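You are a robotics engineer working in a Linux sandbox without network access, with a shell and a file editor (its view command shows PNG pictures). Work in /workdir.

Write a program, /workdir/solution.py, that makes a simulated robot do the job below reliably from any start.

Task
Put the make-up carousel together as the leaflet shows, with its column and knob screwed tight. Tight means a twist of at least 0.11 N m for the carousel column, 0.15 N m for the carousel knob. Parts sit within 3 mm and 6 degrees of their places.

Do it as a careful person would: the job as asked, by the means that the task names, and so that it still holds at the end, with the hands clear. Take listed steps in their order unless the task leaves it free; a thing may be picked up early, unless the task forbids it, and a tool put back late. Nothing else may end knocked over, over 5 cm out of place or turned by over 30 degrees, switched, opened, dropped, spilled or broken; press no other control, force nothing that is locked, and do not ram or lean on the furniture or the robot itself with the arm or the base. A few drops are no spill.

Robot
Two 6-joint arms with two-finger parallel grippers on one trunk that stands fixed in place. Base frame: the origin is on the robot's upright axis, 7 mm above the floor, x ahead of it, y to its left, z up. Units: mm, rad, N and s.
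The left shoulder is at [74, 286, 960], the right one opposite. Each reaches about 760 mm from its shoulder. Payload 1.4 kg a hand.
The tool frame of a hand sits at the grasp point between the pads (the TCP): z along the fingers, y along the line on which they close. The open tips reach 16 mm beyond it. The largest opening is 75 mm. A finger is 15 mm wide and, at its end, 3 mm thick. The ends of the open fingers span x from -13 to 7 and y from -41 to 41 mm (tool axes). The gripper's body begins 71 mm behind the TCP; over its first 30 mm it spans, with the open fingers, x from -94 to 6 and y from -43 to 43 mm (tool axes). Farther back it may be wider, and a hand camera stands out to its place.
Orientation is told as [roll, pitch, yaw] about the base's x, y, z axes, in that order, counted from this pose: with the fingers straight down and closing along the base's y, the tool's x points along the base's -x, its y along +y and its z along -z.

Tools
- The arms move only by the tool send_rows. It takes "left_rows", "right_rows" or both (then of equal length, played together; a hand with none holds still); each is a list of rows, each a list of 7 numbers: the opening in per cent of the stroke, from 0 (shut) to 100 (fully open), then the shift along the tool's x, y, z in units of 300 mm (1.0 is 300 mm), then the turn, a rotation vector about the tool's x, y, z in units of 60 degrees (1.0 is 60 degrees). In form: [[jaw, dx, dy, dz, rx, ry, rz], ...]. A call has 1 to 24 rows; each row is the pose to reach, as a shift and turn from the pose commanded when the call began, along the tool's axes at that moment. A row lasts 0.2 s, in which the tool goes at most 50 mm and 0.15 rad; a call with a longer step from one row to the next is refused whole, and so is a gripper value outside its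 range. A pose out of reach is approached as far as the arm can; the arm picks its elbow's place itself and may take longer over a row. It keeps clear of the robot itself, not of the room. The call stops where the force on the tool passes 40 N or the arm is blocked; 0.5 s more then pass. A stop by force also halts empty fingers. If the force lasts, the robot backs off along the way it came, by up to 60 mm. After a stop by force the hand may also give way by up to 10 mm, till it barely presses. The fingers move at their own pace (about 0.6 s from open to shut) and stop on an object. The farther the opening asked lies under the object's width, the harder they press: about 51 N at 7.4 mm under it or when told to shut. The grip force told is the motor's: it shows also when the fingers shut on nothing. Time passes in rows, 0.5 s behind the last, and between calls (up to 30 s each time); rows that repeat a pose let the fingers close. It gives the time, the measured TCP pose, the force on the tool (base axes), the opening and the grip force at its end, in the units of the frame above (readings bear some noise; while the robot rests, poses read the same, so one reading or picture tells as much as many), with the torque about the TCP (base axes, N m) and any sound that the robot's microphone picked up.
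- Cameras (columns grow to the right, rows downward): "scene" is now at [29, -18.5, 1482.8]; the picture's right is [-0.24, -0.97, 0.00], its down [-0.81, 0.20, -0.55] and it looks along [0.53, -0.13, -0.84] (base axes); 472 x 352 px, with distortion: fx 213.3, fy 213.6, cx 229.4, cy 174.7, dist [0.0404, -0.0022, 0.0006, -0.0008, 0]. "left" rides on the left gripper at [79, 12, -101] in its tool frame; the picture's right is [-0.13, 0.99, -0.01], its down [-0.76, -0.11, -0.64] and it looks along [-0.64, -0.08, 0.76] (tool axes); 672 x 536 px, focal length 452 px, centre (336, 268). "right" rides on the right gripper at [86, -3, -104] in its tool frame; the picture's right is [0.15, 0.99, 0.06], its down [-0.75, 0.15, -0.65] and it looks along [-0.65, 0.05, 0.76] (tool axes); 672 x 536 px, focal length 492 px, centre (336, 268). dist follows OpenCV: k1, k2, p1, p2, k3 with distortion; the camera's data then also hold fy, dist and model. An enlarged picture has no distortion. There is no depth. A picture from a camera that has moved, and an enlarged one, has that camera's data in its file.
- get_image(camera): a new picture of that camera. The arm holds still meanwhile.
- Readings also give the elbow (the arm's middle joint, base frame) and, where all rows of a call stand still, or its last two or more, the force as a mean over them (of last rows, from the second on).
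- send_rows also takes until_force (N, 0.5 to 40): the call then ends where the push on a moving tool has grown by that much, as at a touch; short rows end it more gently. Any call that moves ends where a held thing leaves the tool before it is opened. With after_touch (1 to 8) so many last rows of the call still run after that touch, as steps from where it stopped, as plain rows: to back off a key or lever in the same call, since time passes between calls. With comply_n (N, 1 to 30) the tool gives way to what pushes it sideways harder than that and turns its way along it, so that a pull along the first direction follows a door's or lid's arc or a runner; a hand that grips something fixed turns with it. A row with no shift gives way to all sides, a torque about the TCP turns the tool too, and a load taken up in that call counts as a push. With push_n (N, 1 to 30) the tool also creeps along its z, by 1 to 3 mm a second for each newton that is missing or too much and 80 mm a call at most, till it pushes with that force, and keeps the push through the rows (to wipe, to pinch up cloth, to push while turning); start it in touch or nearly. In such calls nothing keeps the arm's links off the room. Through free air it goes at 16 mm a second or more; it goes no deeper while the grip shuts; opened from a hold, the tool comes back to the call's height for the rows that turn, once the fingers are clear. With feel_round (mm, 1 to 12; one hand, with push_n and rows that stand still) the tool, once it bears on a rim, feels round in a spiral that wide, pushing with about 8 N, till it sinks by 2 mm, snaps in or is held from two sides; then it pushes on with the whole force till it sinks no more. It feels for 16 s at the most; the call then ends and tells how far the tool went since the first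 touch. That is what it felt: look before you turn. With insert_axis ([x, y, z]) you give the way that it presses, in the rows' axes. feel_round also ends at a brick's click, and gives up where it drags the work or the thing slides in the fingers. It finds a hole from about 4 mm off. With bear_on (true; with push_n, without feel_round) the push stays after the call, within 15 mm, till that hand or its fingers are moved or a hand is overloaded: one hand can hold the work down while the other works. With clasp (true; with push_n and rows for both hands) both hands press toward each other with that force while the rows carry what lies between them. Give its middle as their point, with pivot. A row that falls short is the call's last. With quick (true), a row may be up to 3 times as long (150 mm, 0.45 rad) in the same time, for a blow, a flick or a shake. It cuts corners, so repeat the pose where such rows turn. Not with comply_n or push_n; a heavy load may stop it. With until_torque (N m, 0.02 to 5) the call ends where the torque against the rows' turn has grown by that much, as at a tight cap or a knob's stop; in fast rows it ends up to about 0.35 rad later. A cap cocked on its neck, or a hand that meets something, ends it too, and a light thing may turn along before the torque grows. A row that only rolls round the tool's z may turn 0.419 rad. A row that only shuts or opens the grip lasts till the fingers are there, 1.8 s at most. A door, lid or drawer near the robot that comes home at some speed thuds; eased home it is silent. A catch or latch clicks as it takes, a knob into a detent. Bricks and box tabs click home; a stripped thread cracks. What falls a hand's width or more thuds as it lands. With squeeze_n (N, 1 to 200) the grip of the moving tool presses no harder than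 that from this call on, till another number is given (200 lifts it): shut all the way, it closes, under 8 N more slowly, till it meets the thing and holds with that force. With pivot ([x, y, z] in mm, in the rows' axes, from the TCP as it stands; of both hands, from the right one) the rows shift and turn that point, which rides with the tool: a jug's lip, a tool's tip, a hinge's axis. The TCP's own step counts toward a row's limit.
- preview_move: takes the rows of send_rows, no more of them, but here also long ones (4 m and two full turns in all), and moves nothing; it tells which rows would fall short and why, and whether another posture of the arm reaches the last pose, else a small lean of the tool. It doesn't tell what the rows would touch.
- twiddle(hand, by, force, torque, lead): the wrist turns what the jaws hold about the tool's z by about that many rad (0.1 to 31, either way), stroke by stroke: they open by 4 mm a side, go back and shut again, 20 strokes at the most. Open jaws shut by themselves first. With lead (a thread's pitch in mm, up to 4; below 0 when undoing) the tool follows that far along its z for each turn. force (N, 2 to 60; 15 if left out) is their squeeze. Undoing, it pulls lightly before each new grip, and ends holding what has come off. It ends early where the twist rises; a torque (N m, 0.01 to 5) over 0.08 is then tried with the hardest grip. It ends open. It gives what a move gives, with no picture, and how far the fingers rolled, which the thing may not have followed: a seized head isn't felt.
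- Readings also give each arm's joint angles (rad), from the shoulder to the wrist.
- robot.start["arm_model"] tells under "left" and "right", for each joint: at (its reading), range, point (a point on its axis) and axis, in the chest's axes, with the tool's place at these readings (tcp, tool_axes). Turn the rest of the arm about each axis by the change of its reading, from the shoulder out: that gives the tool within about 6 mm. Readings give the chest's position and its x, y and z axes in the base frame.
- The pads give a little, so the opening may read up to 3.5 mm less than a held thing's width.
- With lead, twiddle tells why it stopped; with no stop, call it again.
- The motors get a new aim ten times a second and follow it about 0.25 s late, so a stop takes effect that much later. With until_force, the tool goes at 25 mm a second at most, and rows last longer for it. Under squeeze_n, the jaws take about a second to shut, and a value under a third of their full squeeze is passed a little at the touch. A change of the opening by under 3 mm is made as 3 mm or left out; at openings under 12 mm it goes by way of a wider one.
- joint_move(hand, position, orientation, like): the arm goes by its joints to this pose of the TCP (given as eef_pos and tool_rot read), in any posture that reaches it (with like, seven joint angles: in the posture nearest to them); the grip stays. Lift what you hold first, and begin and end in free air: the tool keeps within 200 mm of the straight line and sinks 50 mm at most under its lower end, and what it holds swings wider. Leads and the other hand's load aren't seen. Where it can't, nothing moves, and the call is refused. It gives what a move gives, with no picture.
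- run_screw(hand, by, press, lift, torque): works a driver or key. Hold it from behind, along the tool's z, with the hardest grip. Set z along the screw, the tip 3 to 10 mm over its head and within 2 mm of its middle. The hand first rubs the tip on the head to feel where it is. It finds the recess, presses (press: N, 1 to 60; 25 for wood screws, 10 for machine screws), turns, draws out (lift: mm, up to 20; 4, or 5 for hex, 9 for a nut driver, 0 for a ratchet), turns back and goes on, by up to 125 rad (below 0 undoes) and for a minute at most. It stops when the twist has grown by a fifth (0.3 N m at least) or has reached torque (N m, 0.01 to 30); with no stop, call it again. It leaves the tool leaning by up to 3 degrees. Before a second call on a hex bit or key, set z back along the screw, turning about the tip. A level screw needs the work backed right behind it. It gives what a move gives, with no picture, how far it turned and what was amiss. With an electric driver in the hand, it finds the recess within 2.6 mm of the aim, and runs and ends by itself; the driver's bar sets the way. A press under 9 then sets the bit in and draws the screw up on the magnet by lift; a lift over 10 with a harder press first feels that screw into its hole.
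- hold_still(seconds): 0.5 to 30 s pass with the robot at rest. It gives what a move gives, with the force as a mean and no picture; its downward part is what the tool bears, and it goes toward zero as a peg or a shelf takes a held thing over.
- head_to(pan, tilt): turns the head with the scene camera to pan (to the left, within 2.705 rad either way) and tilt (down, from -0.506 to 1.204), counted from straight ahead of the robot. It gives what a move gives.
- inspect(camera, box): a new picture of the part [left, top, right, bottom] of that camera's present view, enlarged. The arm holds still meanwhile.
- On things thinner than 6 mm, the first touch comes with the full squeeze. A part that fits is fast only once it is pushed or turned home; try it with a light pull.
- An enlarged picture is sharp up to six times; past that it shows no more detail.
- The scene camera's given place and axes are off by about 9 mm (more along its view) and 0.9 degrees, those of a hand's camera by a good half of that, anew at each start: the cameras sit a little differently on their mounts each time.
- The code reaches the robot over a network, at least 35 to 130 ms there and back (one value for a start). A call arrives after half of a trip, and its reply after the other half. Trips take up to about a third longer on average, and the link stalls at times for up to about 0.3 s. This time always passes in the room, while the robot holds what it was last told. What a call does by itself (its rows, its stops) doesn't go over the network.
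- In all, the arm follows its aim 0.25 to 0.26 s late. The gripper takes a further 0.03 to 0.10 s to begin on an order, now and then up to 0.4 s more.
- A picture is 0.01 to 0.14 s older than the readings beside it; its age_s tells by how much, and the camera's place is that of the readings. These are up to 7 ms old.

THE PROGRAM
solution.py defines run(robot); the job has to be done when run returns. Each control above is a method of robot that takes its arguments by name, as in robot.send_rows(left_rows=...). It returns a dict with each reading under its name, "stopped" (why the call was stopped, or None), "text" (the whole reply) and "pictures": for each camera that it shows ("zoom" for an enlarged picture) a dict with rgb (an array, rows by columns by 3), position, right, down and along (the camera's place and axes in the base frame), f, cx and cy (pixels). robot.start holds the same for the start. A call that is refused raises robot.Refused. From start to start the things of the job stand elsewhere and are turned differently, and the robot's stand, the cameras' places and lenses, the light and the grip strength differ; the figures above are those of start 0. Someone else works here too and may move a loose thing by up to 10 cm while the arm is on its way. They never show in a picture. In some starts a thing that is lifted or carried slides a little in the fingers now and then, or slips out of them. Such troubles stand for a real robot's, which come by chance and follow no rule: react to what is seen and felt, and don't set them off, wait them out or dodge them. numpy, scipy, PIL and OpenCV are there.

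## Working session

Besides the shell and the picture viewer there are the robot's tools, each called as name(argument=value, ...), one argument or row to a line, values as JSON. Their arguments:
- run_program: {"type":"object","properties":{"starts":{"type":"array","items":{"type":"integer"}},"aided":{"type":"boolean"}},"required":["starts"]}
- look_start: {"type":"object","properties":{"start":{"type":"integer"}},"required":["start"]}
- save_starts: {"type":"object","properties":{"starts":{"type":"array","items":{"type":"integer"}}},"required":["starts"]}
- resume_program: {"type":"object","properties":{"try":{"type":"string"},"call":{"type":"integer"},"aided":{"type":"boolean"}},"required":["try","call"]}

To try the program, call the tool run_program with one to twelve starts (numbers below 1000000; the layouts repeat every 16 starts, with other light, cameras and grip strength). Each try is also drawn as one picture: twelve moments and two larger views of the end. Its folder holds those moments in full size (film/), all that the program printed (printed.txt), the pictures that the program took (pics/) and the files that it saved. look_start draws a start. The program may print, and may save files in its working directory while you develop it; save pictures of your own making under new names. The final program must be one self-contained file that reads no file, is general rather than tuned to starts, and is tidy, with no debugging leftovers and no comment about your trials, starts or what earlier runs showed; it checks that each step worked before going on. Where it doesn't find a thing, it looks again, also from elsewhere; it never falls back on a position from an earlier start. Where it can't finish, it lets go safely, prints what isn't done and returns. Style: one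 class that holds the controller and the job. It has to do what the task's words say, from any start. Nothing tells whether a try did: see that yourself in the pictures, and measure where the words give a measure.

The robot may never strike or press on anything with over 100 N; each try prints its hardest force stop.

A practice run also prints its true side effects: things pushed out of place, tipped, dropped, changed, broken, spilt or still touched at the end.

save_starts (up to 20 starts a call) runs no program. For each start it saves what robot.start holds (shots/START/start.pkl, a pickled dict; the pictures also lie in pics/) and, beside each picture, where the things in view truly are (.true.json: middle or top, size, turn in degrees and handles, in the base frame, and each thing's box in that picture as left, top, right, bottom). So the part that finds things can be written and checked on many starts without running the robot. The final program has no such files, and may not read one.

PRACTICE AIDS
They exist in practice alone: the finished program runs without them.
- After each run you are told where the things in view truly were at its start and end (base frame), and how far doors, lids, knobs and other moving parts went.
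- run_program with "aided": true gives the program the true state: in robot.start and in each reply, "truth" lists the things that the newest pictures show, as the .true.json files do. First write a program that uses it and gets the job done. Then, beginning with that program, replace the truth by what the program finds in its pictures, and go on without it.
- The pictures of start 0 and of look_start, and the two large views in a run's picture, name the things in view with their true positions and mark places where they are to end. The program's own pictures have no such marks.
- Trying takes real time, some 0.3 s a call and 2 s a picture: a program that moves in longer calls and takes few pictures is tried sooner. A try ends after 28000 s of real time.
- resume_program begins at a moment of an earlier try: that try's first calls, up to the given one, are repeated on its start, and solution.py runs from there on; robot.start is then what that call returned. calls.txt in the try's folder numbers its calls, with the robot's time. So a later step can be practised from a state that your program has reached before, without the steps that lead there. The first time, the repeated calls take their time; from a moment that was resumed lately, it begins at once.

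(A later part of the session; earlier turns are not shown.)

```bash
cd /workdir && cat src/f_job.py
```

```text
    # ------------------------------------------------------------ fitting

    def place_foot(self):
        """Set the foot where both arms can work on it."""
        self.next_part("foot")
        spot = self.choose_spot()
        self.reserved = np.r_[spot, self.lower.shape.radius * self.scale + 10][None]
        self.clear_ground(self.reserved, self.foot)
        goals = shift(*spot)[None]
        self.take(self.foot, goals)
        self.set_down(self.foot, goals)
        self.confirm(self.foot)
        self.put(self.foot, shift(*self.foot.pose[:3, 3]), np.zeros(6), kept=(1, 1, 1, 1, 1, 0))
        self.foot.fitted = True

    def risk(self, part):
        """How likely it is that taking a part upsets others: through the holder, or at once."""
        if part.kind != "divider":
            return 0
        foot = apply(self.where(part), self.scale * segment_edge((-35, 0, 9), (35, 0, 9))[:, :3])
        play = 0 if self.holder.pose is None else self.distance(self.holder, foot).min()
        return min(self.grips_here(part)[1].min(), 40) - np.clip(play, -2, 6) + 10 * part.doubted

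    def next_part(self, kind):
        """A part of a kind that is still to be fitted; it is searched for if need be."""
        for search in (self.survey, lambda: self.search(kind), None):
            parts = [part for part in self.known() if part.kind == kind and not part.fitted]
            if parts:
                begun = [part for part in parts if part.arm or part.parent]
                return begun[0] if begun else min(
                    parts, key=lambda part: self.risk(part) + self.mishaps ** 3 * self.random.random())
            if search:
                search()
        raise RuntimeError(f"a {kind} is nowhere to be seen")

    def free_seats(self, kind):
        seats = self.scaled(PLACES[kind].seats)
        for part in self.of_kind(kind):
            if part.fitted:
                seats = seats[length((seats - part.seat)[:, :3, 3]) > 10]
        return seats

    def carrier_for(self, part):
        return self.of_kind(PLACES[part.kind].on)[0]

    def seat_of(self, part):
        """Where a part is to sit, in the world."""
        return self.where(self.carrier_for(part)) @ part.seat

    def offset(self, part):
        """A part's pose, counted from its seat."""
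        return inverse(self.seat_of(part)) @ self.where(part)

    def lower_to(self, part, height, lean=None):
        """Lower a held part gently to a height over its seat; False if it sticks before.

        With a lean, it is kept in line with a spot that far from the seat's middle.
        """
        def offset():
            return (self.where(part) - self.seat_of(part))[:3, 3]

        aim = offset()[2]
        while offset()[2] > height:
            if aim < offset()[2] - 9:
                return False
            step = np.clip(offset()[2] - height, 2.5, 2.5 if lean is not None else 8)
            aside = (0, 0) if lean is None else np.clip(0.6 * (lean - offset())[:2], -1.2, 1.2)
            self.nudge(part.arm, np.r_[aside, -step])
            aim -= step
        return True

    def insert(self, part):
        """Lower a held part from above into its seat; where it sticks, lift it and give False."""
        arm, place = part.arm, PLACES[part.kind]
        mouth, plate = place.mouth * self.scale, part.kind == "divider"
        # A divider comes down clear of the hub, then finds its slot by leaning on it.
        outward = unit(self.where(self.carrier_for(part))[:3, :2] @ part.seat[:2, 3]) * plate
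        for spare, tolerance in ((13, 1.5), (5, 0.8)):
            self.check_hold(part, self.carrier_for(part))
            self.steer(part, shift(*2 * outward + (mouth + spare) * UP) @ self.seat_of(part), tolerance)
        if plate:
            self.nudge(arm, -2.5 * outward)
        self.lower_to(part, mouth + 0.5, -outward)
        for height, radii in ((mouth - 6, (3, 6)), (place.thread + 2.5, (3,))):
            # Circling would only spin the tier under a divider.
            for radius in () if plate else radii:
                if not self.lower_to(part, height):
                    self.wiggle(arm, radius)
            if not self.lower_to(part, height):
                break
        self.loosen(self.foot, 0.5 * NUDGED)
        if self.offset(part)[2, 3] < place.thread + 4:
            return True
        self.steer(part, shift(z=mouth + 15 - self.offset(part)[2, 3]) @ self.where(part), pace=5)
        self.loosen(part, 0.5 * SLIPPED, self.hand(arm))
        return False

    def lay_on(self, kind):
        """Bring the next part of a kind to its seat, or to the start of its thread."""
        part, place = self.next_part(kind), PLACES[kind]
        carrier, seats = self.carrier_for(part), self.free_seats(kind)
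        for _ in range(3):
            self.take(part, self.where(carrier) @ seats)
            arm, frame = part.arm, self.where(carrier)
            part.seat = inverse(frame) @ self.bring_over(part, frame @ seats, place.mouth * self.scale + 28)
            if self.insert(part) or self.insert(part):
                break
            if kind == "divider":
                self.present(part)
        else:
            raise RuntimeError(f"the {kind} doesn't go into its seat")
        self.let_go(part, shift(z=place.thread) @ self.seat_of(part), (1, 1, 3, 0.04, 0.04, 0.04), carrier)
        self.check_seat(part, arm, place.thread)

    def confirm(self, part):
        """Make sure that a part was seen where it is thought to be."""
        if not part.seen:
            self.look(self.head_view(self.middle(part)), [part])
        if part.seen is False:
            raise RuntimeError(f"the {part.kind} isn't where it should be")

    def sits(self, part, thread):
        """Whether a part is in its seat, or on the start of its thread above it."""
        offset = shift(z=-thread) @ self.offset(part)
        angles = turn_vector(offset @ turn("z", -heading(offset) * (part.shape.fold == 1)))
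        # A part that is down on a pin is in place, though it hides what it has pushed along.
        weights = (1, 1, 1) if part.kind in COUNTS else (0.2, 0.2, 1)
        return length(offset[:3, 3] * weights) < 2.5 + thread / 3 and length(angles) < 5 * DEG

    def check_seat(self, part, arm, thread=0):
        """Look till a part is seen to sit right, and take it as fitted from then on."""
        part.fitted, views = False, self.views_of(part, arm)
        while not (part.seen and self.sits(part, thread)):
            view = next(views, None)
            if view is None:
                raise RuntimeError(f"the {part.kind} doesn't sit right")
            self.loosen(self.foot, 0.5 * NUDGED)
            self.loosen(part, (1, 1, 2, 0.03, 0.03, 0.03))
            self.look(view)
        spin = turn("z", heading(self.offset(part)) * (part.shape.fold > 2))
        if part is self.lower:
            self.foot.pose = shift(*(self.where(part) - self.seat_of(part))[:2, 3]) @ self.foot.pose
        self.put(part, shift(z=thread) @ self.seat_of(part) @ spin,
                 (0.3, 0.3, 0.4 + thread / 3, 0.005, 0.005, 0.01), part.parent,
                 kept=(0, 0, 0, 0, 0, part.shape.fold > 2))
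        part.fitted = True

    # ------------------------------------------------------------ screwing

    def screwing_grips(self, arm, part, ignored=()):
        """Rings of grips on a part's top, in clockwise order; and which the arm has room for."""
        style = part.style
        hands = style.hands[style.hands[:, 2, 2] < -0.6]
        grips = spins(48)[::-1] @ self.scaled(style.contacts[-1]) @ hands[:, None]
        poses = shift(z=[[[0]], [[-8]]]) @ self.where(part) @ grips
        free = np.isfinite(self.pose_costs(arm, poses, self.opening_for(style), (part, *ignored)))
        free &= joint_room(self.joints_at(arm, poses)) > 1.5 * JOINT_SPARE
        free &= joint_room(self.joints_at(arm, backed_off(poses, 45 * ABOVE))) > 0
        return grips, free.all(0)

    def tier_grips(self, tier):
        """Grips on a fitted tier: on the upper one's rim, or on the lower one's dividers from outside."""
        if tier is self.upper:
            return self.grips(tier, tier.style).poses.reshape(-1, 4, 4)
        spin, depth, tilt = grid((0, np.pi), (10, 22), np.r_[-55:-30:5, 45:80:5] * DEG)
        return (self.scaled(SLOTS[:, None] @ shift(depth, 0, 38)) @ turn("z", spin) @ TOOL_DOWN
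                @ turn("y", -tilt) @ shift(1.5, 0, -10)).reshape(-1, 4, 4)

    def plan_brace(self, arm, part):
        """The grip on the lower tier that leaves an arm most room, and if loose parts block it."""
        helper, braces = self.other(arm), self.tier_grips(self.lower)
        grips, good = self.screwing_grips(arm, part, (helper,))
        swept = self.balls_at(arm, self.where(part) @ grips[good], STROKE)
        poses = self.where(self.lower) @ braces
        now, cleared = (self.approach_costs(helper, poses, PINCH, (arm, *ignored), RISE * BEHIND)
                        for ignored in ((), self.movable()))
        costs = np.minimum(now, cleared + 3)
        for k in np.flatnonzero(np.isfinite(costs)):
            free = good.copy()
            free[good] = ball_gaps(swept, self.balls_at(helper, poses[k], 3)).min(-1) > ARMS_APART + 5
            costs[k] += 40 / (len(best_stroke(grips, free)) + 1)
        if np.isinf(costs.min()):
            raise RuntimeError("there is no room to hold the carousel")
        return braces[costs.argmin()], np.isinf(now[costs.argmin()])

    def brace(self, arm, part):
        """Have the other hand hold the lower tier while an arm screws a part."""
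        helper = self.other(arm)
        grip, blocked = self.plan_brace(arm, part)
        if blocked:
            hand = self.where(self.lower) @ grip
            balls = np.vstack([self.balls_at(helper, backed_off(hand, share * RISE * BEHIND), STROKE)
                               for share in (0, 0.5, 1)])
            self.clear_ground(balls[balls[:, 2] - balls[:, 3] < 75] + (0, 0, 0, 5))
            self.park(arm)
        self.reach_for(helper, self.lower, grip, PINCH, RISE * BEHIND)
        self.set_jaw(helper, 0, 45)
        if helper.opening < 0.8:
            raise RuntimeError("the fingers missed the divider")

    def sweep(self, arm, poses, **options):
        """Take the hand through poses, pressing down a little and losing its sideways lag."""
        lag = (arm.aim - arm.read)[:3, 3]
        self.play(arm, [shift(*lag[:2] * fade, -4) @ self.reading_for(arm, pose)
                        for pose, fade in zip(poses, np.linspace(1, 0, len(poses)))], **options)

    def run_down(self, arm, part):
        """Turn a part stroke by stroke; True once it withstands the twist.

        A stroke starts with a firm grip, which tightens a part that is down. It goes
        on with a light one, which slips where the part meets its seat.
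        """
        grips = best_stroke(*self.screwing_grips(arm, part))
        if len(grips) < 7:
            raise RuntimeError(f"there is no room to turn the {part.kind}")
        opening = self.opening_for(part.style)
        self.reach_for(arm, part, grips[0], opening, 45 * ABOVE)
        for turns in np.arange(0, MOST_TURNS, (len(grips) - 1) / 48):
            height = max(PLACES[part.kind].thread - PITCH * turns, 0)
            poses = shift(z=height - self.offset(part)[2, 3]) @ self.where(part) @ grips
            self.settle(arm, poses[0], 1.5)
            self.set_jaw(arm, 0)
            if arm.opening < 0.7 * part.style.width:
                raise RuntimeError(f"the fingers missed the {part.kind}")
            for step in range(1, 6):
                self.sweep(arm, poses[[step, step]])
                twist = self.reply[arm.name + "_wrist_torque"][2]
                if twist < SNUG and step > 1:
                    break
                if twist > TIGHT or step == 5:
                    return True
            self.sweep(arm, poses[step:], squeeze_n=10)
            self.relax(arm)
            self.set_jaw(arm, opening)
            reached = length(turn_vector(inverse(poses) @ self.hand(arm))).argmin()
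            self.sweep(arm, poses[reached::-1])
        return False

    def misalignment(self, tier):
        """Look how far a tier is turned from its heading, give or take sixths of a turn."""
        view = self.head_view(self.middle(tier))
        self.observe_turn(view, tier)
        self.look(view)
        if tier is self.lower:
            return wrap(heading(self.where(tier)) - SIDEWAYS, 60 * DEG)
        angle = heading(self.offset(tier))
        tier.seat = tier.seat @ turn("z", angle - wrap(angle, 60 * DEG))
        return wrap(angle, 60 * DEG)

    def align(self, tier, arms, tolerance):
        """Swing a tier round its axis to its heading, with one of the arms."""
        grips = self.tier_grips(tier)
        for _ in range(3):
            for arm in arms:
                self.park(arm)
            turns = turn("z", -self.misalignment(tier) * np.arange(3) / 2)
            if abs(heading(turns[-1])) < tolerance:
                return
            hands = self.where(tier) @ turns[::2, None] @ grips
            costs = np.sum([lean_costs(hands) + self.approach_costs(arm, hands, PINCH, (), RISE * BEHIND)
                            for arm in arms], 1)
            if np.isinf(costs.min()):
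                return
            side, way = np.unravel_index(costs.argmin(), costs.shape)
            arm, grip = arms[side], grips[way]
            self.reach_for(arm, tier, grip, PINCH, RISE * BEHIND)
            self.set_jaw(arm, 0, 10)
            for pose in self.where(tier) @ turns[1:]:
                self.move(arm, pose @ grip, 4)
            self.settle(arm, pose @ grip, 1.5)
            self.put(tier, pose, (0.3, 0.3, 0.3, 0.005, 0.005, 0.05), tier.parent)
            self.loosen(self.foot, 0.5 * NUDGED)
            self.back_off(arm, PINCH, RISE * BEHIND)
        self.park(arm)

    def screw(self, kind):
        """Screw a part tight, while the other hand keeps the carousel from turning along."""
        part = self.of_kind(kind)[0]
        arm = self.nearest_arm(part)
        arm, helper = (arm, self.other(arm)) if self.mishaps % 4 < 2 else (self.other(arm), arm)
        if part.seen is False:
            self.check_seat(part, arm, PLACES[kind].thread / 2)
        self.align(self.lower, self.arms, 4.5 * DEG)
        self.brace(arm, part)
        if part is self.knob:
            self.align(self.upper, [arm], 3.5 * DEG)
        tight = self.run_down(arm, part)
        self.loosen(self.foot, 0.5 * NUDGED)
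        self.back_off(arm, self.opening_for(part.style))
        self.back_off(helper, PINCH, RISE * BEHIND)
        self.park(helper)
        if not tight:
            raise RuntimeError(f"the {kind} doesn't get tight")
        self.put(part, self.seat_of(part), (0.5, 0.5, 3, 0.02, 0.02, 0), part.parent)
        self.set_jaw(arm, STROKE)
        self.look(self.hand_view(arm))
        self.check_seat(part, arm)
        part.tight = True
        self.survey()

    # ------------------------------------------------------------ the whole job

    def search(self, kind):
        """Look over the table with the hands' cameras till a loose part of a kind shows."""
        for arm, x, y in itertools.product(self.arms[::-1], (420, 600), (90, 320)):
            poses = self.viewpoints(arm, np.array([x, y * arm.side, 0]), 380)
            if len(poses) and not any(part.kind == kind for part in self.loose()):
                self.park(self.other(arm))
                arm.jaw = STROKE
                self.travel(arm, poses[(poses @ arm.mount)[:, 2, 2].argmin()])
                view = self.hand_view(arm)
                self.look(view)
                self.find_all(view)

    def prepare(self):
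        """Find the parts, and learn the errors of the arms and cameras on them."""
        self.note(self.robot.head_to(pan=0, tilt=0.97))
        self.survey()
        if len(self.known()) < 5:
            raise RuntimeError("the parts are not to be seen")
        for arm in self.arms:
            self.calibrate(arm)
        self.survey()
        self.prepared = True

    def withdraw(self, arm):
        """Open the fingers a little and draw them away from things, the way that has most room."""
        opening = min(arm.opening + 14, STROKE)
        aways = 50 * np.array([ABOVE, BEHIND, (ABOVE + BEHIND) / 2])
        poses = np.array([[backed_off(self.hand(arm), share * away) for share in (0.3, 0.6, 1)]
                          for away in aways])
        gaps = self.gaps(arm, move_balls(poses, self.moving_balls(arm, opening))).min(2)
        self.back_off(arm, opening, aways[np.minimum(gaps, 10).sum(1).argmax()])

    def recover(self):
        """After a mishap: get the hands clear and see anew where everything is."""
        for arm in sorted(self.arms, key=lambda arm: -arm.read[2, 3]):
            part = self.held(arm)
            if part and not self.still_held(part):
                self.lose(part)
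            if self.held(arm):
                self.move(arm, shift(z=40) @ self.hand(arm))
                if part.kind == "divider":
                    return
                self.set_down(part, self.resting_places(part))
            elif self.gaps(arm, self.robot_balls(arm)).min() < 20:
                self.withdraw(arm)
        self.survey()

    def check_work(self):
        """Make sure that the fitted parts still sit right, and get the hands clear."""
        self.survey()
        for part in [part for part in self.known() if part.parent and part.seen is False]:
            self.check_seat(part, self.nearest_arm(part))
        for arm in self.arms:
            self.park(arm)

    def give_up(self):
        """Leave what the hands hold on the table, and get them clear."""
        self.recover()
        for arm in self.arms:
            if self.held(arm):
                self.set_down(self.held(arm), self.resting_places(self.held(arm)))
            self.park(arm)

    def persist(self, step, *arguments):
        """Carry a step out, starting over after mishaps; False if it doesn't succeed."""
        for self.mishaps in range(ATTEMPTS):
            try:
                if self.mishaps:
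                    self.recover()
                step(*arguments)
                return True
            except (RuntimeError, self.robot.Refused) as trouble:
                print(f"Trouble: {trouble}.")
        return False

    def steps_left(self):
        """What is still to be done, in the leaflet's order."""
        steps = [] if self.prepared else [("finding the parts", self.prepare)]
        if not self.foot.fitted:
            steps.append(("placing the foot", self.place_foot))
        for kind, place in PLACES.items():
            for part in self.of_kind(kind):
                if not part.fitted:
                    steps.append((f"fitting the {kind}", self.lay_on, kind))
                if place.thread and not part.tight:
                    steps.append((f"tightening the {kind}", self.screw, kind))
        return steps

    def run(self):
        for _ in range(MOST_STEPS):
            if not self.steps_left():
                self.persist(self.check_work)
            if not (self.steps_left() and self.persist(*self.steps_left()[0][1:])):
                break
        left = ", ".join(step[0] for step in self.steps_left())
        if left:
            self.persist(self.give_up)
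        print(f"Not done: {left}." if left else "The carousel is built.")


def run(robot):
    CarouselJob(robot).run()
```

```bash
cd /workdir && cat src/d_motion.py; cat tools/dev.py tools/devsol.py build.sh tools/ed.py
```

```text
    # ------------------------------------------------------------ planning

    def other(self, arm):
        return self.arms[arm is self.arms[0]]

    def held(self, arm):
        return next((part for part in self.known() if part.arm is arm), None)

    def scaled(self, poses):
        """Poses within a part of scale 1, for the parts' true size."""
        out = poses.copy()
        out[..., :3, 3] *= self.scale
        return out

    def joints_at(self, arm, poses):
        """Roughly what the joints would read with the hand at poses in the world."""
        base, twist = self.floor()[0] @ arm.base, self.state[arm.base_slot]
        plain = joints_for(base, poses)
        change = joints_for(base @ motion(twist), poses) - plain
        change *= ELBOW_SLACK / np.maximum(abs(change[..., 2:3]), ELBOW_SLACK)
        errors = self.state[arm.error_slot][:JOINT_ERRORS.size].reshape(6, -1) * JOINT_ERRORS
        return plain + change - errors[:, 0] + (twist[5], 0, 0, 0, 0, 0)

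    def reading_for(self, arm, pose):
        """The tool pose that the motors would tell with the hand at a pose in the world."""
        read = joint_frames(arm.base, self.joints_at(arm, pose).clip(JOINT_LOW, JOINT_HIGH))[-1]
        for _ in range(6):
            joints = joints_for(arm.base, read).clip(JOINT_LOW, JOINT_HIGH)
            twists = error_twists(joint_frames(arm.base, joints), joints, arm.directions)
            there = Record(**{**vars(arm), "read": read, "joints": joints, "twists": twists})
            read = read @ inverse(self.hand(there)) @ pose
        return read

    def gaps(self, arm, balls, ignored=()):
        """How far each of an arm's balls is from all else, up to some centimetres."""
        points, radii = balls[..., :3].reshape(-1, 3), balls[..., 3].ravel()
        foreign = np.hypot(on_map(self.free_room, points),
                           np.maximum(points[:, 2] - FOREIGN_HEIGHT, 0))
        distance = np.min([points[:, 2], foreign, length(points[:, :2]) - TRUNK_RADIUS], 0)
        for part in self.known():
            if part.arm is not arm and part not in ignored:
                reach = np.hypot(part.shape.radius, part.shape.height / 2) + 45
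                near = length(points - self.middle(part)) < reach + radii
                distance[near] = np.minimum(distance[near], self.distance(part, points[near]))
        if self.other(arm) not in ignored:
            others = self.robot_balls(self.other(arm))
            others = np.r_[others[:56:7], others[others[:, 3] > 8]]
            low, high = others[:, :3].min(0) - 130, others[:, :3].max(0) + 130
            near = ((points > low) & (points < high)).all(1)
            apart = (cdist(points[near], others[:, :3]) - others[:, 3]).min(1) - ARMS_APART
            distance[near] = np.minimum(distance[near], apart)
        return (distance - radii).reshape(balls.shape[:-1])

    def moving_balls(self, arm, opening):
        """Balls round a hand, with more to spare away from its tips, in tool axes."""
        balls = hand_balls(opening, arm.mount[:3, 3])
        balls[:, 3] += np.clip(-balls[:, 2] / 20, 0, 3)
        return balls

    def balls_at(self, arm, poses, opening):
        """Balls round an arm and its hand, for hand poses in the world."""
        links = arm_balls(joint_frames(self.floor()[0] @ arm.base, self.joints_at(arm, poses)))
        return np.concatenate([move_balls(poses, self.moving_balls(arm, opening)), links], -2)

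    def pose_costs(self, arm, poses, opening, ignored=()):
        """How awkward each hand pose is; infinite if it is impossible."""
        shape, poses = poses.shape[:-2], poses.reshape(-1, 4, 4)
        balls = self.moving_balls(arm, opening)
        costs, room = np.full(len(poses), np.inf), joint_room(self.joints_at(arm, poses))
        above_table = (poses[:, 2, :3] @ balls[:, :3].T + poses[:, 2, 3:] > balls[:, 3]).all(1)
        good = np.flatnonzero((room > JOINT_SPARE) & above_table)
        for some in (good[first:first + 1000] for first in range(0, len(good), 1000)):
            body = self.balls_at(arm, poses[some], opening)
            gaps = self.gaps(arm, body, ignored)
            cost = (3 * np.maximum(0.3 - room[some], 0)
                    + 0.02 * length(np.maximum(np.minimum(2 * body[..., 3], 10) - gaps, 0)))
            costs[some] = np.where(gaps.min(1) > 0, cost, np.inf)
        # Each mishap makes it likelier that things are done another way.
        return costs.reshape(shape) + 0.2 * self.mishaps * self.random.random(shape)

    def approach_costs(self, arm, poses, opening, ignored=(), away=RISE * ABOVE):
        """The costs of hand poses with the way to them, at whose start the fingers are wide open."""
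        costs = self.pose_costs(arm, poses, opening, ignored)
        for share, width in ((1, STROKE), (0.5, opening), (0.2, opening)):
            good = np.isfinite(costs)
            costs[good] = np.maximum(costs[good], self.pose_costs(
                arm, backed_off(poses[good], share * away), width, ignored))
        return costs

    def grips(self, part, style):
        """The hand's poses on a part, in its frame, by way and by spin or roll; and the ways' costs."""
        ways = self.scaled(style.contacts)[:, None] @ style.rolls @ style.hands[:, None]
        balls = move_balls(ways, self.moving_balls(self.arms[0], self.opening_for(style)))
        gaps = self.scale * distance_to(part.shape, balls[..., :3].reshape(-1, 3) / self.scale)
        clear = (gaps.reshape(balls.shape[:-1]) > balls[..., 3]).all((2, 3))
        poses = style.spins[:, None] @ ways[clear][:, None]
        return Record(style=style, poses=poses.reshape(clear.sum(), -1, 4, 4),
                      costs=(style.costs * clear)[clear])

    def opening_for(self, style):
        return min(style.opening * self.scale, STROKE)

    def grip_costs(self, part, poses, grips):
        """The costs of grips on a part at some poses, by arm, pose, way and spin."""
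        hands = poses[:, None, None] @ grips.poses
        return grips.costs[:, None] + lean_costs(hands) + [
            self.approach_costs(arm, hands, self.opening_for(grips.style), (part, self.other(arm)))
            for arm in self.arms]

    def clear_way(self, arm, pose):
        """Joint angles along a way to a hand pose that keeps arm and load clear; and how clear."""
        if joint_room(self.joints_at(arm, pose)) < -JOINT_SPARE:
            raise RuntimeError(f"the {arm.name} arm doesn't reach that far")
        balls, load = self.moving_balls(arm, max(arm.opening, arm.jaw)), self.held(arm)
        if load:
            skin = np.r_[thinned(np.vstack(load.shape.pieces), 90), load.shape.inside[:20]]
            balls = np.r_[balls, np.c_[apply(load.pose, skin * self.scale), np.full(len(skin), 2)]]
        base = self.floor()[0] @ arm.base
        ends = np.array([arm.joints, joints_for(arm.base, self.reading_for(arm, pose))])
        errors = joints_for(base, np.array([self.hand(arm), pose])) - ends
        share = np.linspace(0, 1, 33)
        eased = share ** 2 * (3 - 2 * share)
        blend = np.c_[1 - eased, eased]
        bumps = np.c_[4 * share * (1 - share), 12 * share * (1 - share) ** 4, 12 * share ** 4 * (1 - share)]
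        best = None
        for effort in range(300):
            detour = (np.outer((0.1 * effort, 0, 0), LIFTING) if effort < 8 else best.detour
                      + self.random.normal(0, 0.2, (3, 6)) * (self.random.random((3, 6)) < 0.25))
            way = (blend @ ends + bumps @ detour).clip(JOINT_LOW, JOINT_HIGH)
            frames = joint_frames(base, way + blend @ errors)
            gaps = self.gaps(arm, np.concatenate(
                [move_balls(frames[-1], balls), arm_balls(frames)], 1)).min(1)
            wanted = np.minimum(gaps[0] + 80 * share, max(gaps[-1], -8) + 80 * (1 - share))
            lack = np.maximum(np.minimum(wanted, 25) - gaps, 0)
            cost = length(lack) + 5 * np.linalg.norm(detour)
            if not best or cost < best.cost:
                best = Record(cost=cost, detour=detour, way=way, gaps=gaps, lack=lack.max(),
                              clear=(gaps > np.minimum(wanted, 8) - 4).all())
            if best.lack < 2 + effort / 30 and best.clear:
                break
        if not best.clear:
            raise RuntimeError(f"the {arm.name} arm has no clear way")
        return best.way, best.gaps

    # ------------------------------------------------------------ moving

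    def play(self, arm, poses, **options):
        """Send the tool through poses, given as its motors would read them."""
        way = [arm.aim]
        for pose in (within_reach(arm.base, pose) for pose in poses):
            step = inverse(way[-1]) @ pose
            rows = max(length(step[:3, 3]) / 48, length(turn_vector(step)) / 0.145)
            way += list(straight(way[-1], pose, int(rows) + 1))
        for first in range(1, len(way), 24):
            some = np.array(way[first:first + 24])
            steps = inverse(arm.aim) @ some
            rows = np.c_[np.full(len(some), min(100 * arm.jaw / STROKE, 100)),
                         steps[:, :3, 3] / 300, turn_vector(steps) / (60 * DEG)]
            self.note(self.robot.send_rows(**{arm.name + "_rows": rows.tolist()}, **options))
            arm.aim = arm.read if self.reply["stopped"] else some[-1]
            # Fingers that slide round a fitted part are told as having lost it.
            if "held thing" in str(self.reply["stopped"]) and not self.held(arm):
                return
            if self.reply["stopped"]:
                raise RuntimeError(f"the {arm.name} arm was stopped: {self.reply['stopped']}")
            if "out of reach" in self.reply["text"] or length((arm.aim - arm.read)[:3, 3]) > 90:
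                self.stay(arm)
                raise RuntimeError(f"the {arm.name} arm fell short")

    def stay(self, arm):
        """Make the pose that an arm has got to its aim."""
        arm.aim = arm.read
        position, orientation, like = (self.reply[f"{arm.name}_{reading}"]
                                       for reading in ("eef_pos", "tool_rot", "joint angles"))
        with contextlib.suppress(self.robot.Refused):
            self.note(self.robot.joint_move(hand=arm.name, position=position,
                                            orientation=orientation, like=like))

    def relax(self, arm):
        self.play(arm, straight(arm.aim, arm.read, 2))

    def set_jaw(self, arm, opening, squeeze=200):
        arm.jaw = opening
        self.play(arm, [arm.aim], squeeze_n=squeeze)

    def travel(self, arm, pose):
        """Take the hand to a pose by a clear way, slowly at its ends and close to things."""
        way, gaps = self.clear_way(arm, pose)
        if self.held(arm):
            way += joints_for(arm.base, arm.aim) - arm.joints
        poses = joint_frames(arm.base, way)[-1]
        steps = inverse(poses[:-1]) @ poses[1:]
        sizes = np.maximum(length(steps[:, :3, 3]) / 44, length(turn_vector(steps)) / 0.135)
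        rows = np.r_[0, np.cumsum(sizes / np.clip(np.minimum(gaps[:-1], gaps[1:]) / 50, 0.3, 1))]
        count = np.arange(1, int(rows[-1]) + 4)
        done = np.cumsum(np.minimum(count, count[::-1]).clip(None, 3))
        joints = np.transpose([np.interp(done / done[-1] * rows[-1], rows, each) for each in way.T])
        self.play(arm, joint_frames(arm.base, joints)[-1])

    def move(self, arm, pose, pace=15):
        """Go straight to a pose, by pace mm a row, allowing for the lag that the arm has now."""
        goal = self.reading_for(arm, pose) @ inverse(arm.read) @ arm.aim
        self.play(arm, straight(arm.aim, goal, int(length((goal - arm.aim)[:3, 3]) / pace) + 1))

    def nudge(self, arm, *steps):
        """Shift the hand's aim slowly by one step after the other."""
        way = [arm.aim]
        for step in steps:
            way += list(straight(way[-1], shift(*step) @ way[-1], int(length(step) / 2.5) + 1))
        self.play(arm, way[1:])

    def wiggle(self, arm, radius):
        """Circle the hand's aim outward to a radius and back to where it was."""
        share = np.arange(1, 25) / 24
        radii, angles = radius * np.sin(np.pi * share), 6 * np.pi * share
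        self.play(arm, shift(radii * np.cos(angles), radii * np.sin(angles)) @ arm.aim)

    def settle(self, arm, pose, tolerance=1.0, point=None):
        """Nudge the hand till a point that goes with it (the TCP if none) is in place, or it sticks."""
        local = np.r_[0, 0, 0, 1] if point is None else inverse(pose) @ np.r_[point, 1]
        lag = arm.aim - arm.read
        for _ in range(10):
            hand = self.hand(arm)
            miss = (pose - hand)[:3] @ local
            if length((arm.aim - arm.read - lag)[:3, 3]) > 10:
                break
            if length(turn_vector(inverse(pose) @ hand)) > 0.016:
                self.move(arm, pose, 3)
            elif length(miss * (1, 1, 0.4)) > tolerance:
                self.play(arm, [shift(*miss * np.clip(length(miss) / 5, 0.55, 0.9)) @ arm.aim])
            else:
                break

    def park(self, arm):
        pose = (self.floor()[0] @ shift(170, 560 * arm.side, 1000)
                @ turn("z", 65 * DEG * arm.side) @ TOOL_DOWN)
        if length((pose - self.hand(arm))[:3, 3]) > 40:
            self.travel(arm, pose)
"""development wrapper: logging, overlays, checkpoints"""
import os; os.environ['OMP_NUM_THREADS']=os.environ['OPENBLAS_NUM_THREADS']='1'
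import re,sys,pickle,time,traceback,functools; sys.path.insert(0,'/workdir/tools')
from off import *
def tw(T): return np.r_[T[:3,3],turn_vector(T)/DEG].round(1)
def show(a):
    if isinstance(a,Record): return getattr(a,'kind',None) or getattr(a,'name','view')
    if isinstance(a,np.ndarray): return str(a[:3,3].round(1)) if a.shape==(4,4) else str(a.round(1)) if a.size<7 else '#%d'%len(a)
    if isinstance(a,float): return '%.2f'%a
    if isinstance(a,(list,tuple)): return '['+','.join(map(show,a))+']'
    return str(a)[:30]
class Proxy:
    def __init__(s,robot,n=0): s._r=robot; s.start=robot.start; s.Refused=robot.Refused; s.n=n; s.truth=robot.start.get('truth')
    def __getattr__(s,name):
        def f(**kw):
            s.n+=1; r=getattr(s._r,name)(**kw)
            if r.get('pictures') and 'truth' in r: s.truth=r['truth']
            return r
        return f
class Dev(CarouselJob):
    depth=0
    def log(s,*a): print(f"{s.robot.n:4d} {s.reply['time_s']:4.0f}"+' '*s.depth,*a,file=open('log.txt','a'))
    def checkpoint(s,name):
        d={k:v for k,v in vars(s).items() if k not in('robot','depth','fits')}
        if d['overview']: d['overview']=Record(**{**vars(s.overview),'image':None,'fields':{}})
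        pickle.dump((s.robot.n,d),open(f'cp{s.robot.n}.pkl','wb')); s.log('CHECKPOINT',name)
    @classmethod
    def restore(cls,robot,path):
        s=cls.__new__(cls); n,d=pickle.load(open(path,'rb')); vars(s).update(d)
        if robot: s.robot=Proxy(robot,n)
        return s
    def fit(s,view,part,*a,**k):
        f=super().fit(view,part,*a,**k); part.last=max(getattr(part,'last',(0,0)),(f.score,len(f.edges)) if f else (0,0)); return f
    def look(s,view,parts=None):
        ps=parts or s.known(); before=[p.pose.copy() for p in ps]; h=view.arm and s.hand(view.arm)
        for p in ps: p.last=(0,0)
        if KEEP:
            d={k:v for k,v in vars(s).items() if k not in('robot','depth','overview','lens','table_room','free_room')}; d['truth']=s.robot.truth
            v=Record(**{**vars(view),'image':cv2.imencode('.jpg',view.image.round().astype(np.uint8),[1,97])[1],'fields':{}})
            pickle.dump((d,v,parts),open(f'v{s.robot.n:04d}.pkl','wb'))
        super().look(view,parts)
        t=''
        for p,b in zip(ps,before):
            if p.seen is not None or p.arm:
                d=inverse(b)@p.pose; t+=f" {p.kind[:3]}{'*' if p.arm else ''}{'' if p.seen else '?' if p.seen is None else '!'}{p.last[0]*100:.0f}"
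                if length(d[:3,3])>1.2 or length(turn_vector(d))>.03: t+=f"({length(d[:3,3]):.1f},{length(turn_vector(d))/DEG:.0f}d)"
        s.log('look',view.arm.name[0]+' %.1f'%length((s.hand(view.arm)-h)[:3,3]) if view.arm else 'H',t)
        cv2.imwrite(f'o{s.robot.n:04d}.jpg',overlay(s,view,sc=1.5)[...,::-1])
    def settle(s,arm,pose,*a,**k):
        n=s.robot.n; super().settle(arm,pose,*a,**k); H=s.hand(arm)
        s.log('settled',s.robot.n-n,(H-pose)[:3,3].round(1),'%.1fd'%(length(turn_vector(H@inverse(pose)))/DEG),'lag',(arm.aim-arm.read)[:3,3].round(0),'room %.2f'%joint_room(arm.joints))
    def set_jaw(s,arm,*a,**k):
        super().set_jaw(arm,*a,**k)
        if arm.jaw==0: s.log('jaw',arm.opening,s.reply[arm.name+'_grip_force'])
    def move(s,arm,pose,*a,**k):
        super().move(arm,pose,*a,**k)
        if sys._getframe(1).f_code.co_name=='pick': s.log('lift',(s.hand(arm)-pose)[:3,3].round(1))
    def note(s,reply):
        super().note(reply)
        t=reply.get('text','')
        for l in t.split('\n'):
            if re.search('out of reach|sound|heard|crack|thud|click|blocked',l) and hasattr(s.robot,'n'):
                s.log('TEXT',l[:420])
                if 'reach' in l or 'blocked' in l: s.log('JOINTS',*[a.joints.round(2) for a in s.arms])
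KEEP=True
def traced(name):
    g=getattr(Dev,name)
    def f(s,*a,**k):
        s.log(name,*map(show,a)); s.depth+=1; t=time.process_time()
        try: return g(s,*a,**k)
        except Exception as e:
            if not getattr(e,'told',0): s.log('RAISE',repr(e)[:250]); e.told=1
            raise
        finally: s.depth-=1
    f.__name__=name; setattr(Dev,name,f)
for n in 'survey calibrate take pick reach_for bring_over let_go set_down set_aside place_foot lay_on tow screw recover search wiggle check_seat run_down insert withdraw examine present hand_over align check_work give_up'.split():
    if hasattr(Dev,n): traced(n)
def _off(s,part):
    r=CarouselJob.offset(s,part)
    if sys._getframe(1).f_code.co_name in('insert','lay_on','sits'): s.log('offset',sys._getframe(1).f_code.co_name,tw(r))
    return r
Dev.offset=_off
def _sweep(s,arm,poses,**k):
    CarouselJob.sweep(s,arm,poses,**k); s.log('sweep',len(poses),s.reply[arm.name+'_wrist_torque'][2],s.reply[arm.name+'_grip_force'],(s.hand(arm)-poses[-1])[:3,3].round(),s.reply['stopped'] or '')
Dev.sweep=_sweep
def _persist(s,step,*a):
    r=CarouselJob.persist(s,step,*a); s.checkpoint('%s %s %s cpu %.0f'%(step.__name__,a,r,time.process_time())); return r
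Dev.persist=_persist
def main(robot,cp=None):
    s=Dev.restore(robot,cp) if cp else Dev(Proxy(robot))
    core.print=lambda *a: s.log('PRINT',*a)
    try: s.run()
    except Exception: s.log('CRASH',traceback.format_exc())

def resume(robot):
    import glob
    """resume from the checkpoint named in /workdir/tmp/resume.txt whose time matches"""
    best=None
    for f in open('/workdir/tmp/resume.txt').read().split():
        d=pickle.load(open(f,'rb'))[1]; e=abs(d['reply']['time_s']-robot.start['time_s'])+length(np.subtract(d['reply']['right_eef_pos'],robot.start['right_eef_pos']))*10
        if best is None or e<best[0]: best=(e,f)
    main(robot,best[1])

# staged drops: /workdir/tmp/stage.json {start: [[kind, nth carry of that kind, share of the way], ...]}
import json
try: STAGE=json.load(open('/workdir/tmp/stage.json')).get(os.getcwd().split('start')[-1].split('_')[0],[])
except Exception: STAGE=[]
def _play(s,arm,poses,**k):
    part=s.held(arm); f=sys._getframe(1)
    if part and f.f_code.co_name=='travel' and f.f_back.f_code.co_name=='bring_over':
        s.carried=getattr(s,'carried',{}); n=s.carried[part.kind]=s.carried.get(part.kind,0)+1
        for kind,nth,share in STAGE:
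            if (kind,nth)==(part.kind,n):
                d=np.cumsum(length(np.diff(np.r_[arm.aim[None],poses][:,:2,3],axis=0)))
                CarouselJob.play(s,arm,poses[:max(1,int((d<=share*d[-1]).sum()))])
                s.log('STAGED drop',kind,s.middle(part).round())
                arm.jaw=min(arm.opening+14,STROKE); CarouselJob.play(s,arm,[arm.aim]*2)
                arm.jaw=0; CarouselJob.play(s,arm,[arm.aim])
                s.log('RAISE staged drop of',kind); e=RuntimeError('staged drop'); e.told=1; raise e
    CarouselJob.play(s,arm,poses,**k)
Dev.play=_play
import sys; sys.path.insert(0,'/workdir/tools')
from dev import *
def run(robot): resume(robot) if robot.start['time_s']>1 else main(robot)
#!/bin/sh
cd /workdir && cat src/[a-z]_*.py > tools/core.py && python -m py_compile tools/core.py
"""tiny edit helper: sub(file, old, new)"""
import glob
def sub(old,new,count=1):
    hits=[f for f in glob.glob('/workdir/src/[a-z]_*.py') if old in open(f).read()]
    assert len(hits)==1,(len(hits),old[:80])
    s=open(hits[0]).read(); assert count==0 or s.count(old)==count,(s.count(old),old[:80])
    open(hits[0],'w').write(s.replace(old,new))
def redef(name,new):
    """replace a whole function/method by name"""
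    import re
    for f in glob.glob('/workdir/src/[a-z]_*.py'):
        L=open(f).read().split('\n')
        for i,l in enumerate(L):
            m=re.match(r'( *)def '+name+r'\(',l)
            if m and len(m.group(1))<=4:
                ind=len(m.group(1)); j=i+1
                while j<len(L) and (not L[j].strip() or len(L[j])-len(L[j].lstrip())>ind): j+=1
                if new.strip():
                    while not L[j-1].strip(): j-=1
                L[i:j]=new.strip('\n').split('\n') if new.strip() else []
                open(f,'w').write('\n'.join(L)); return
    raise KeyError(name)
```

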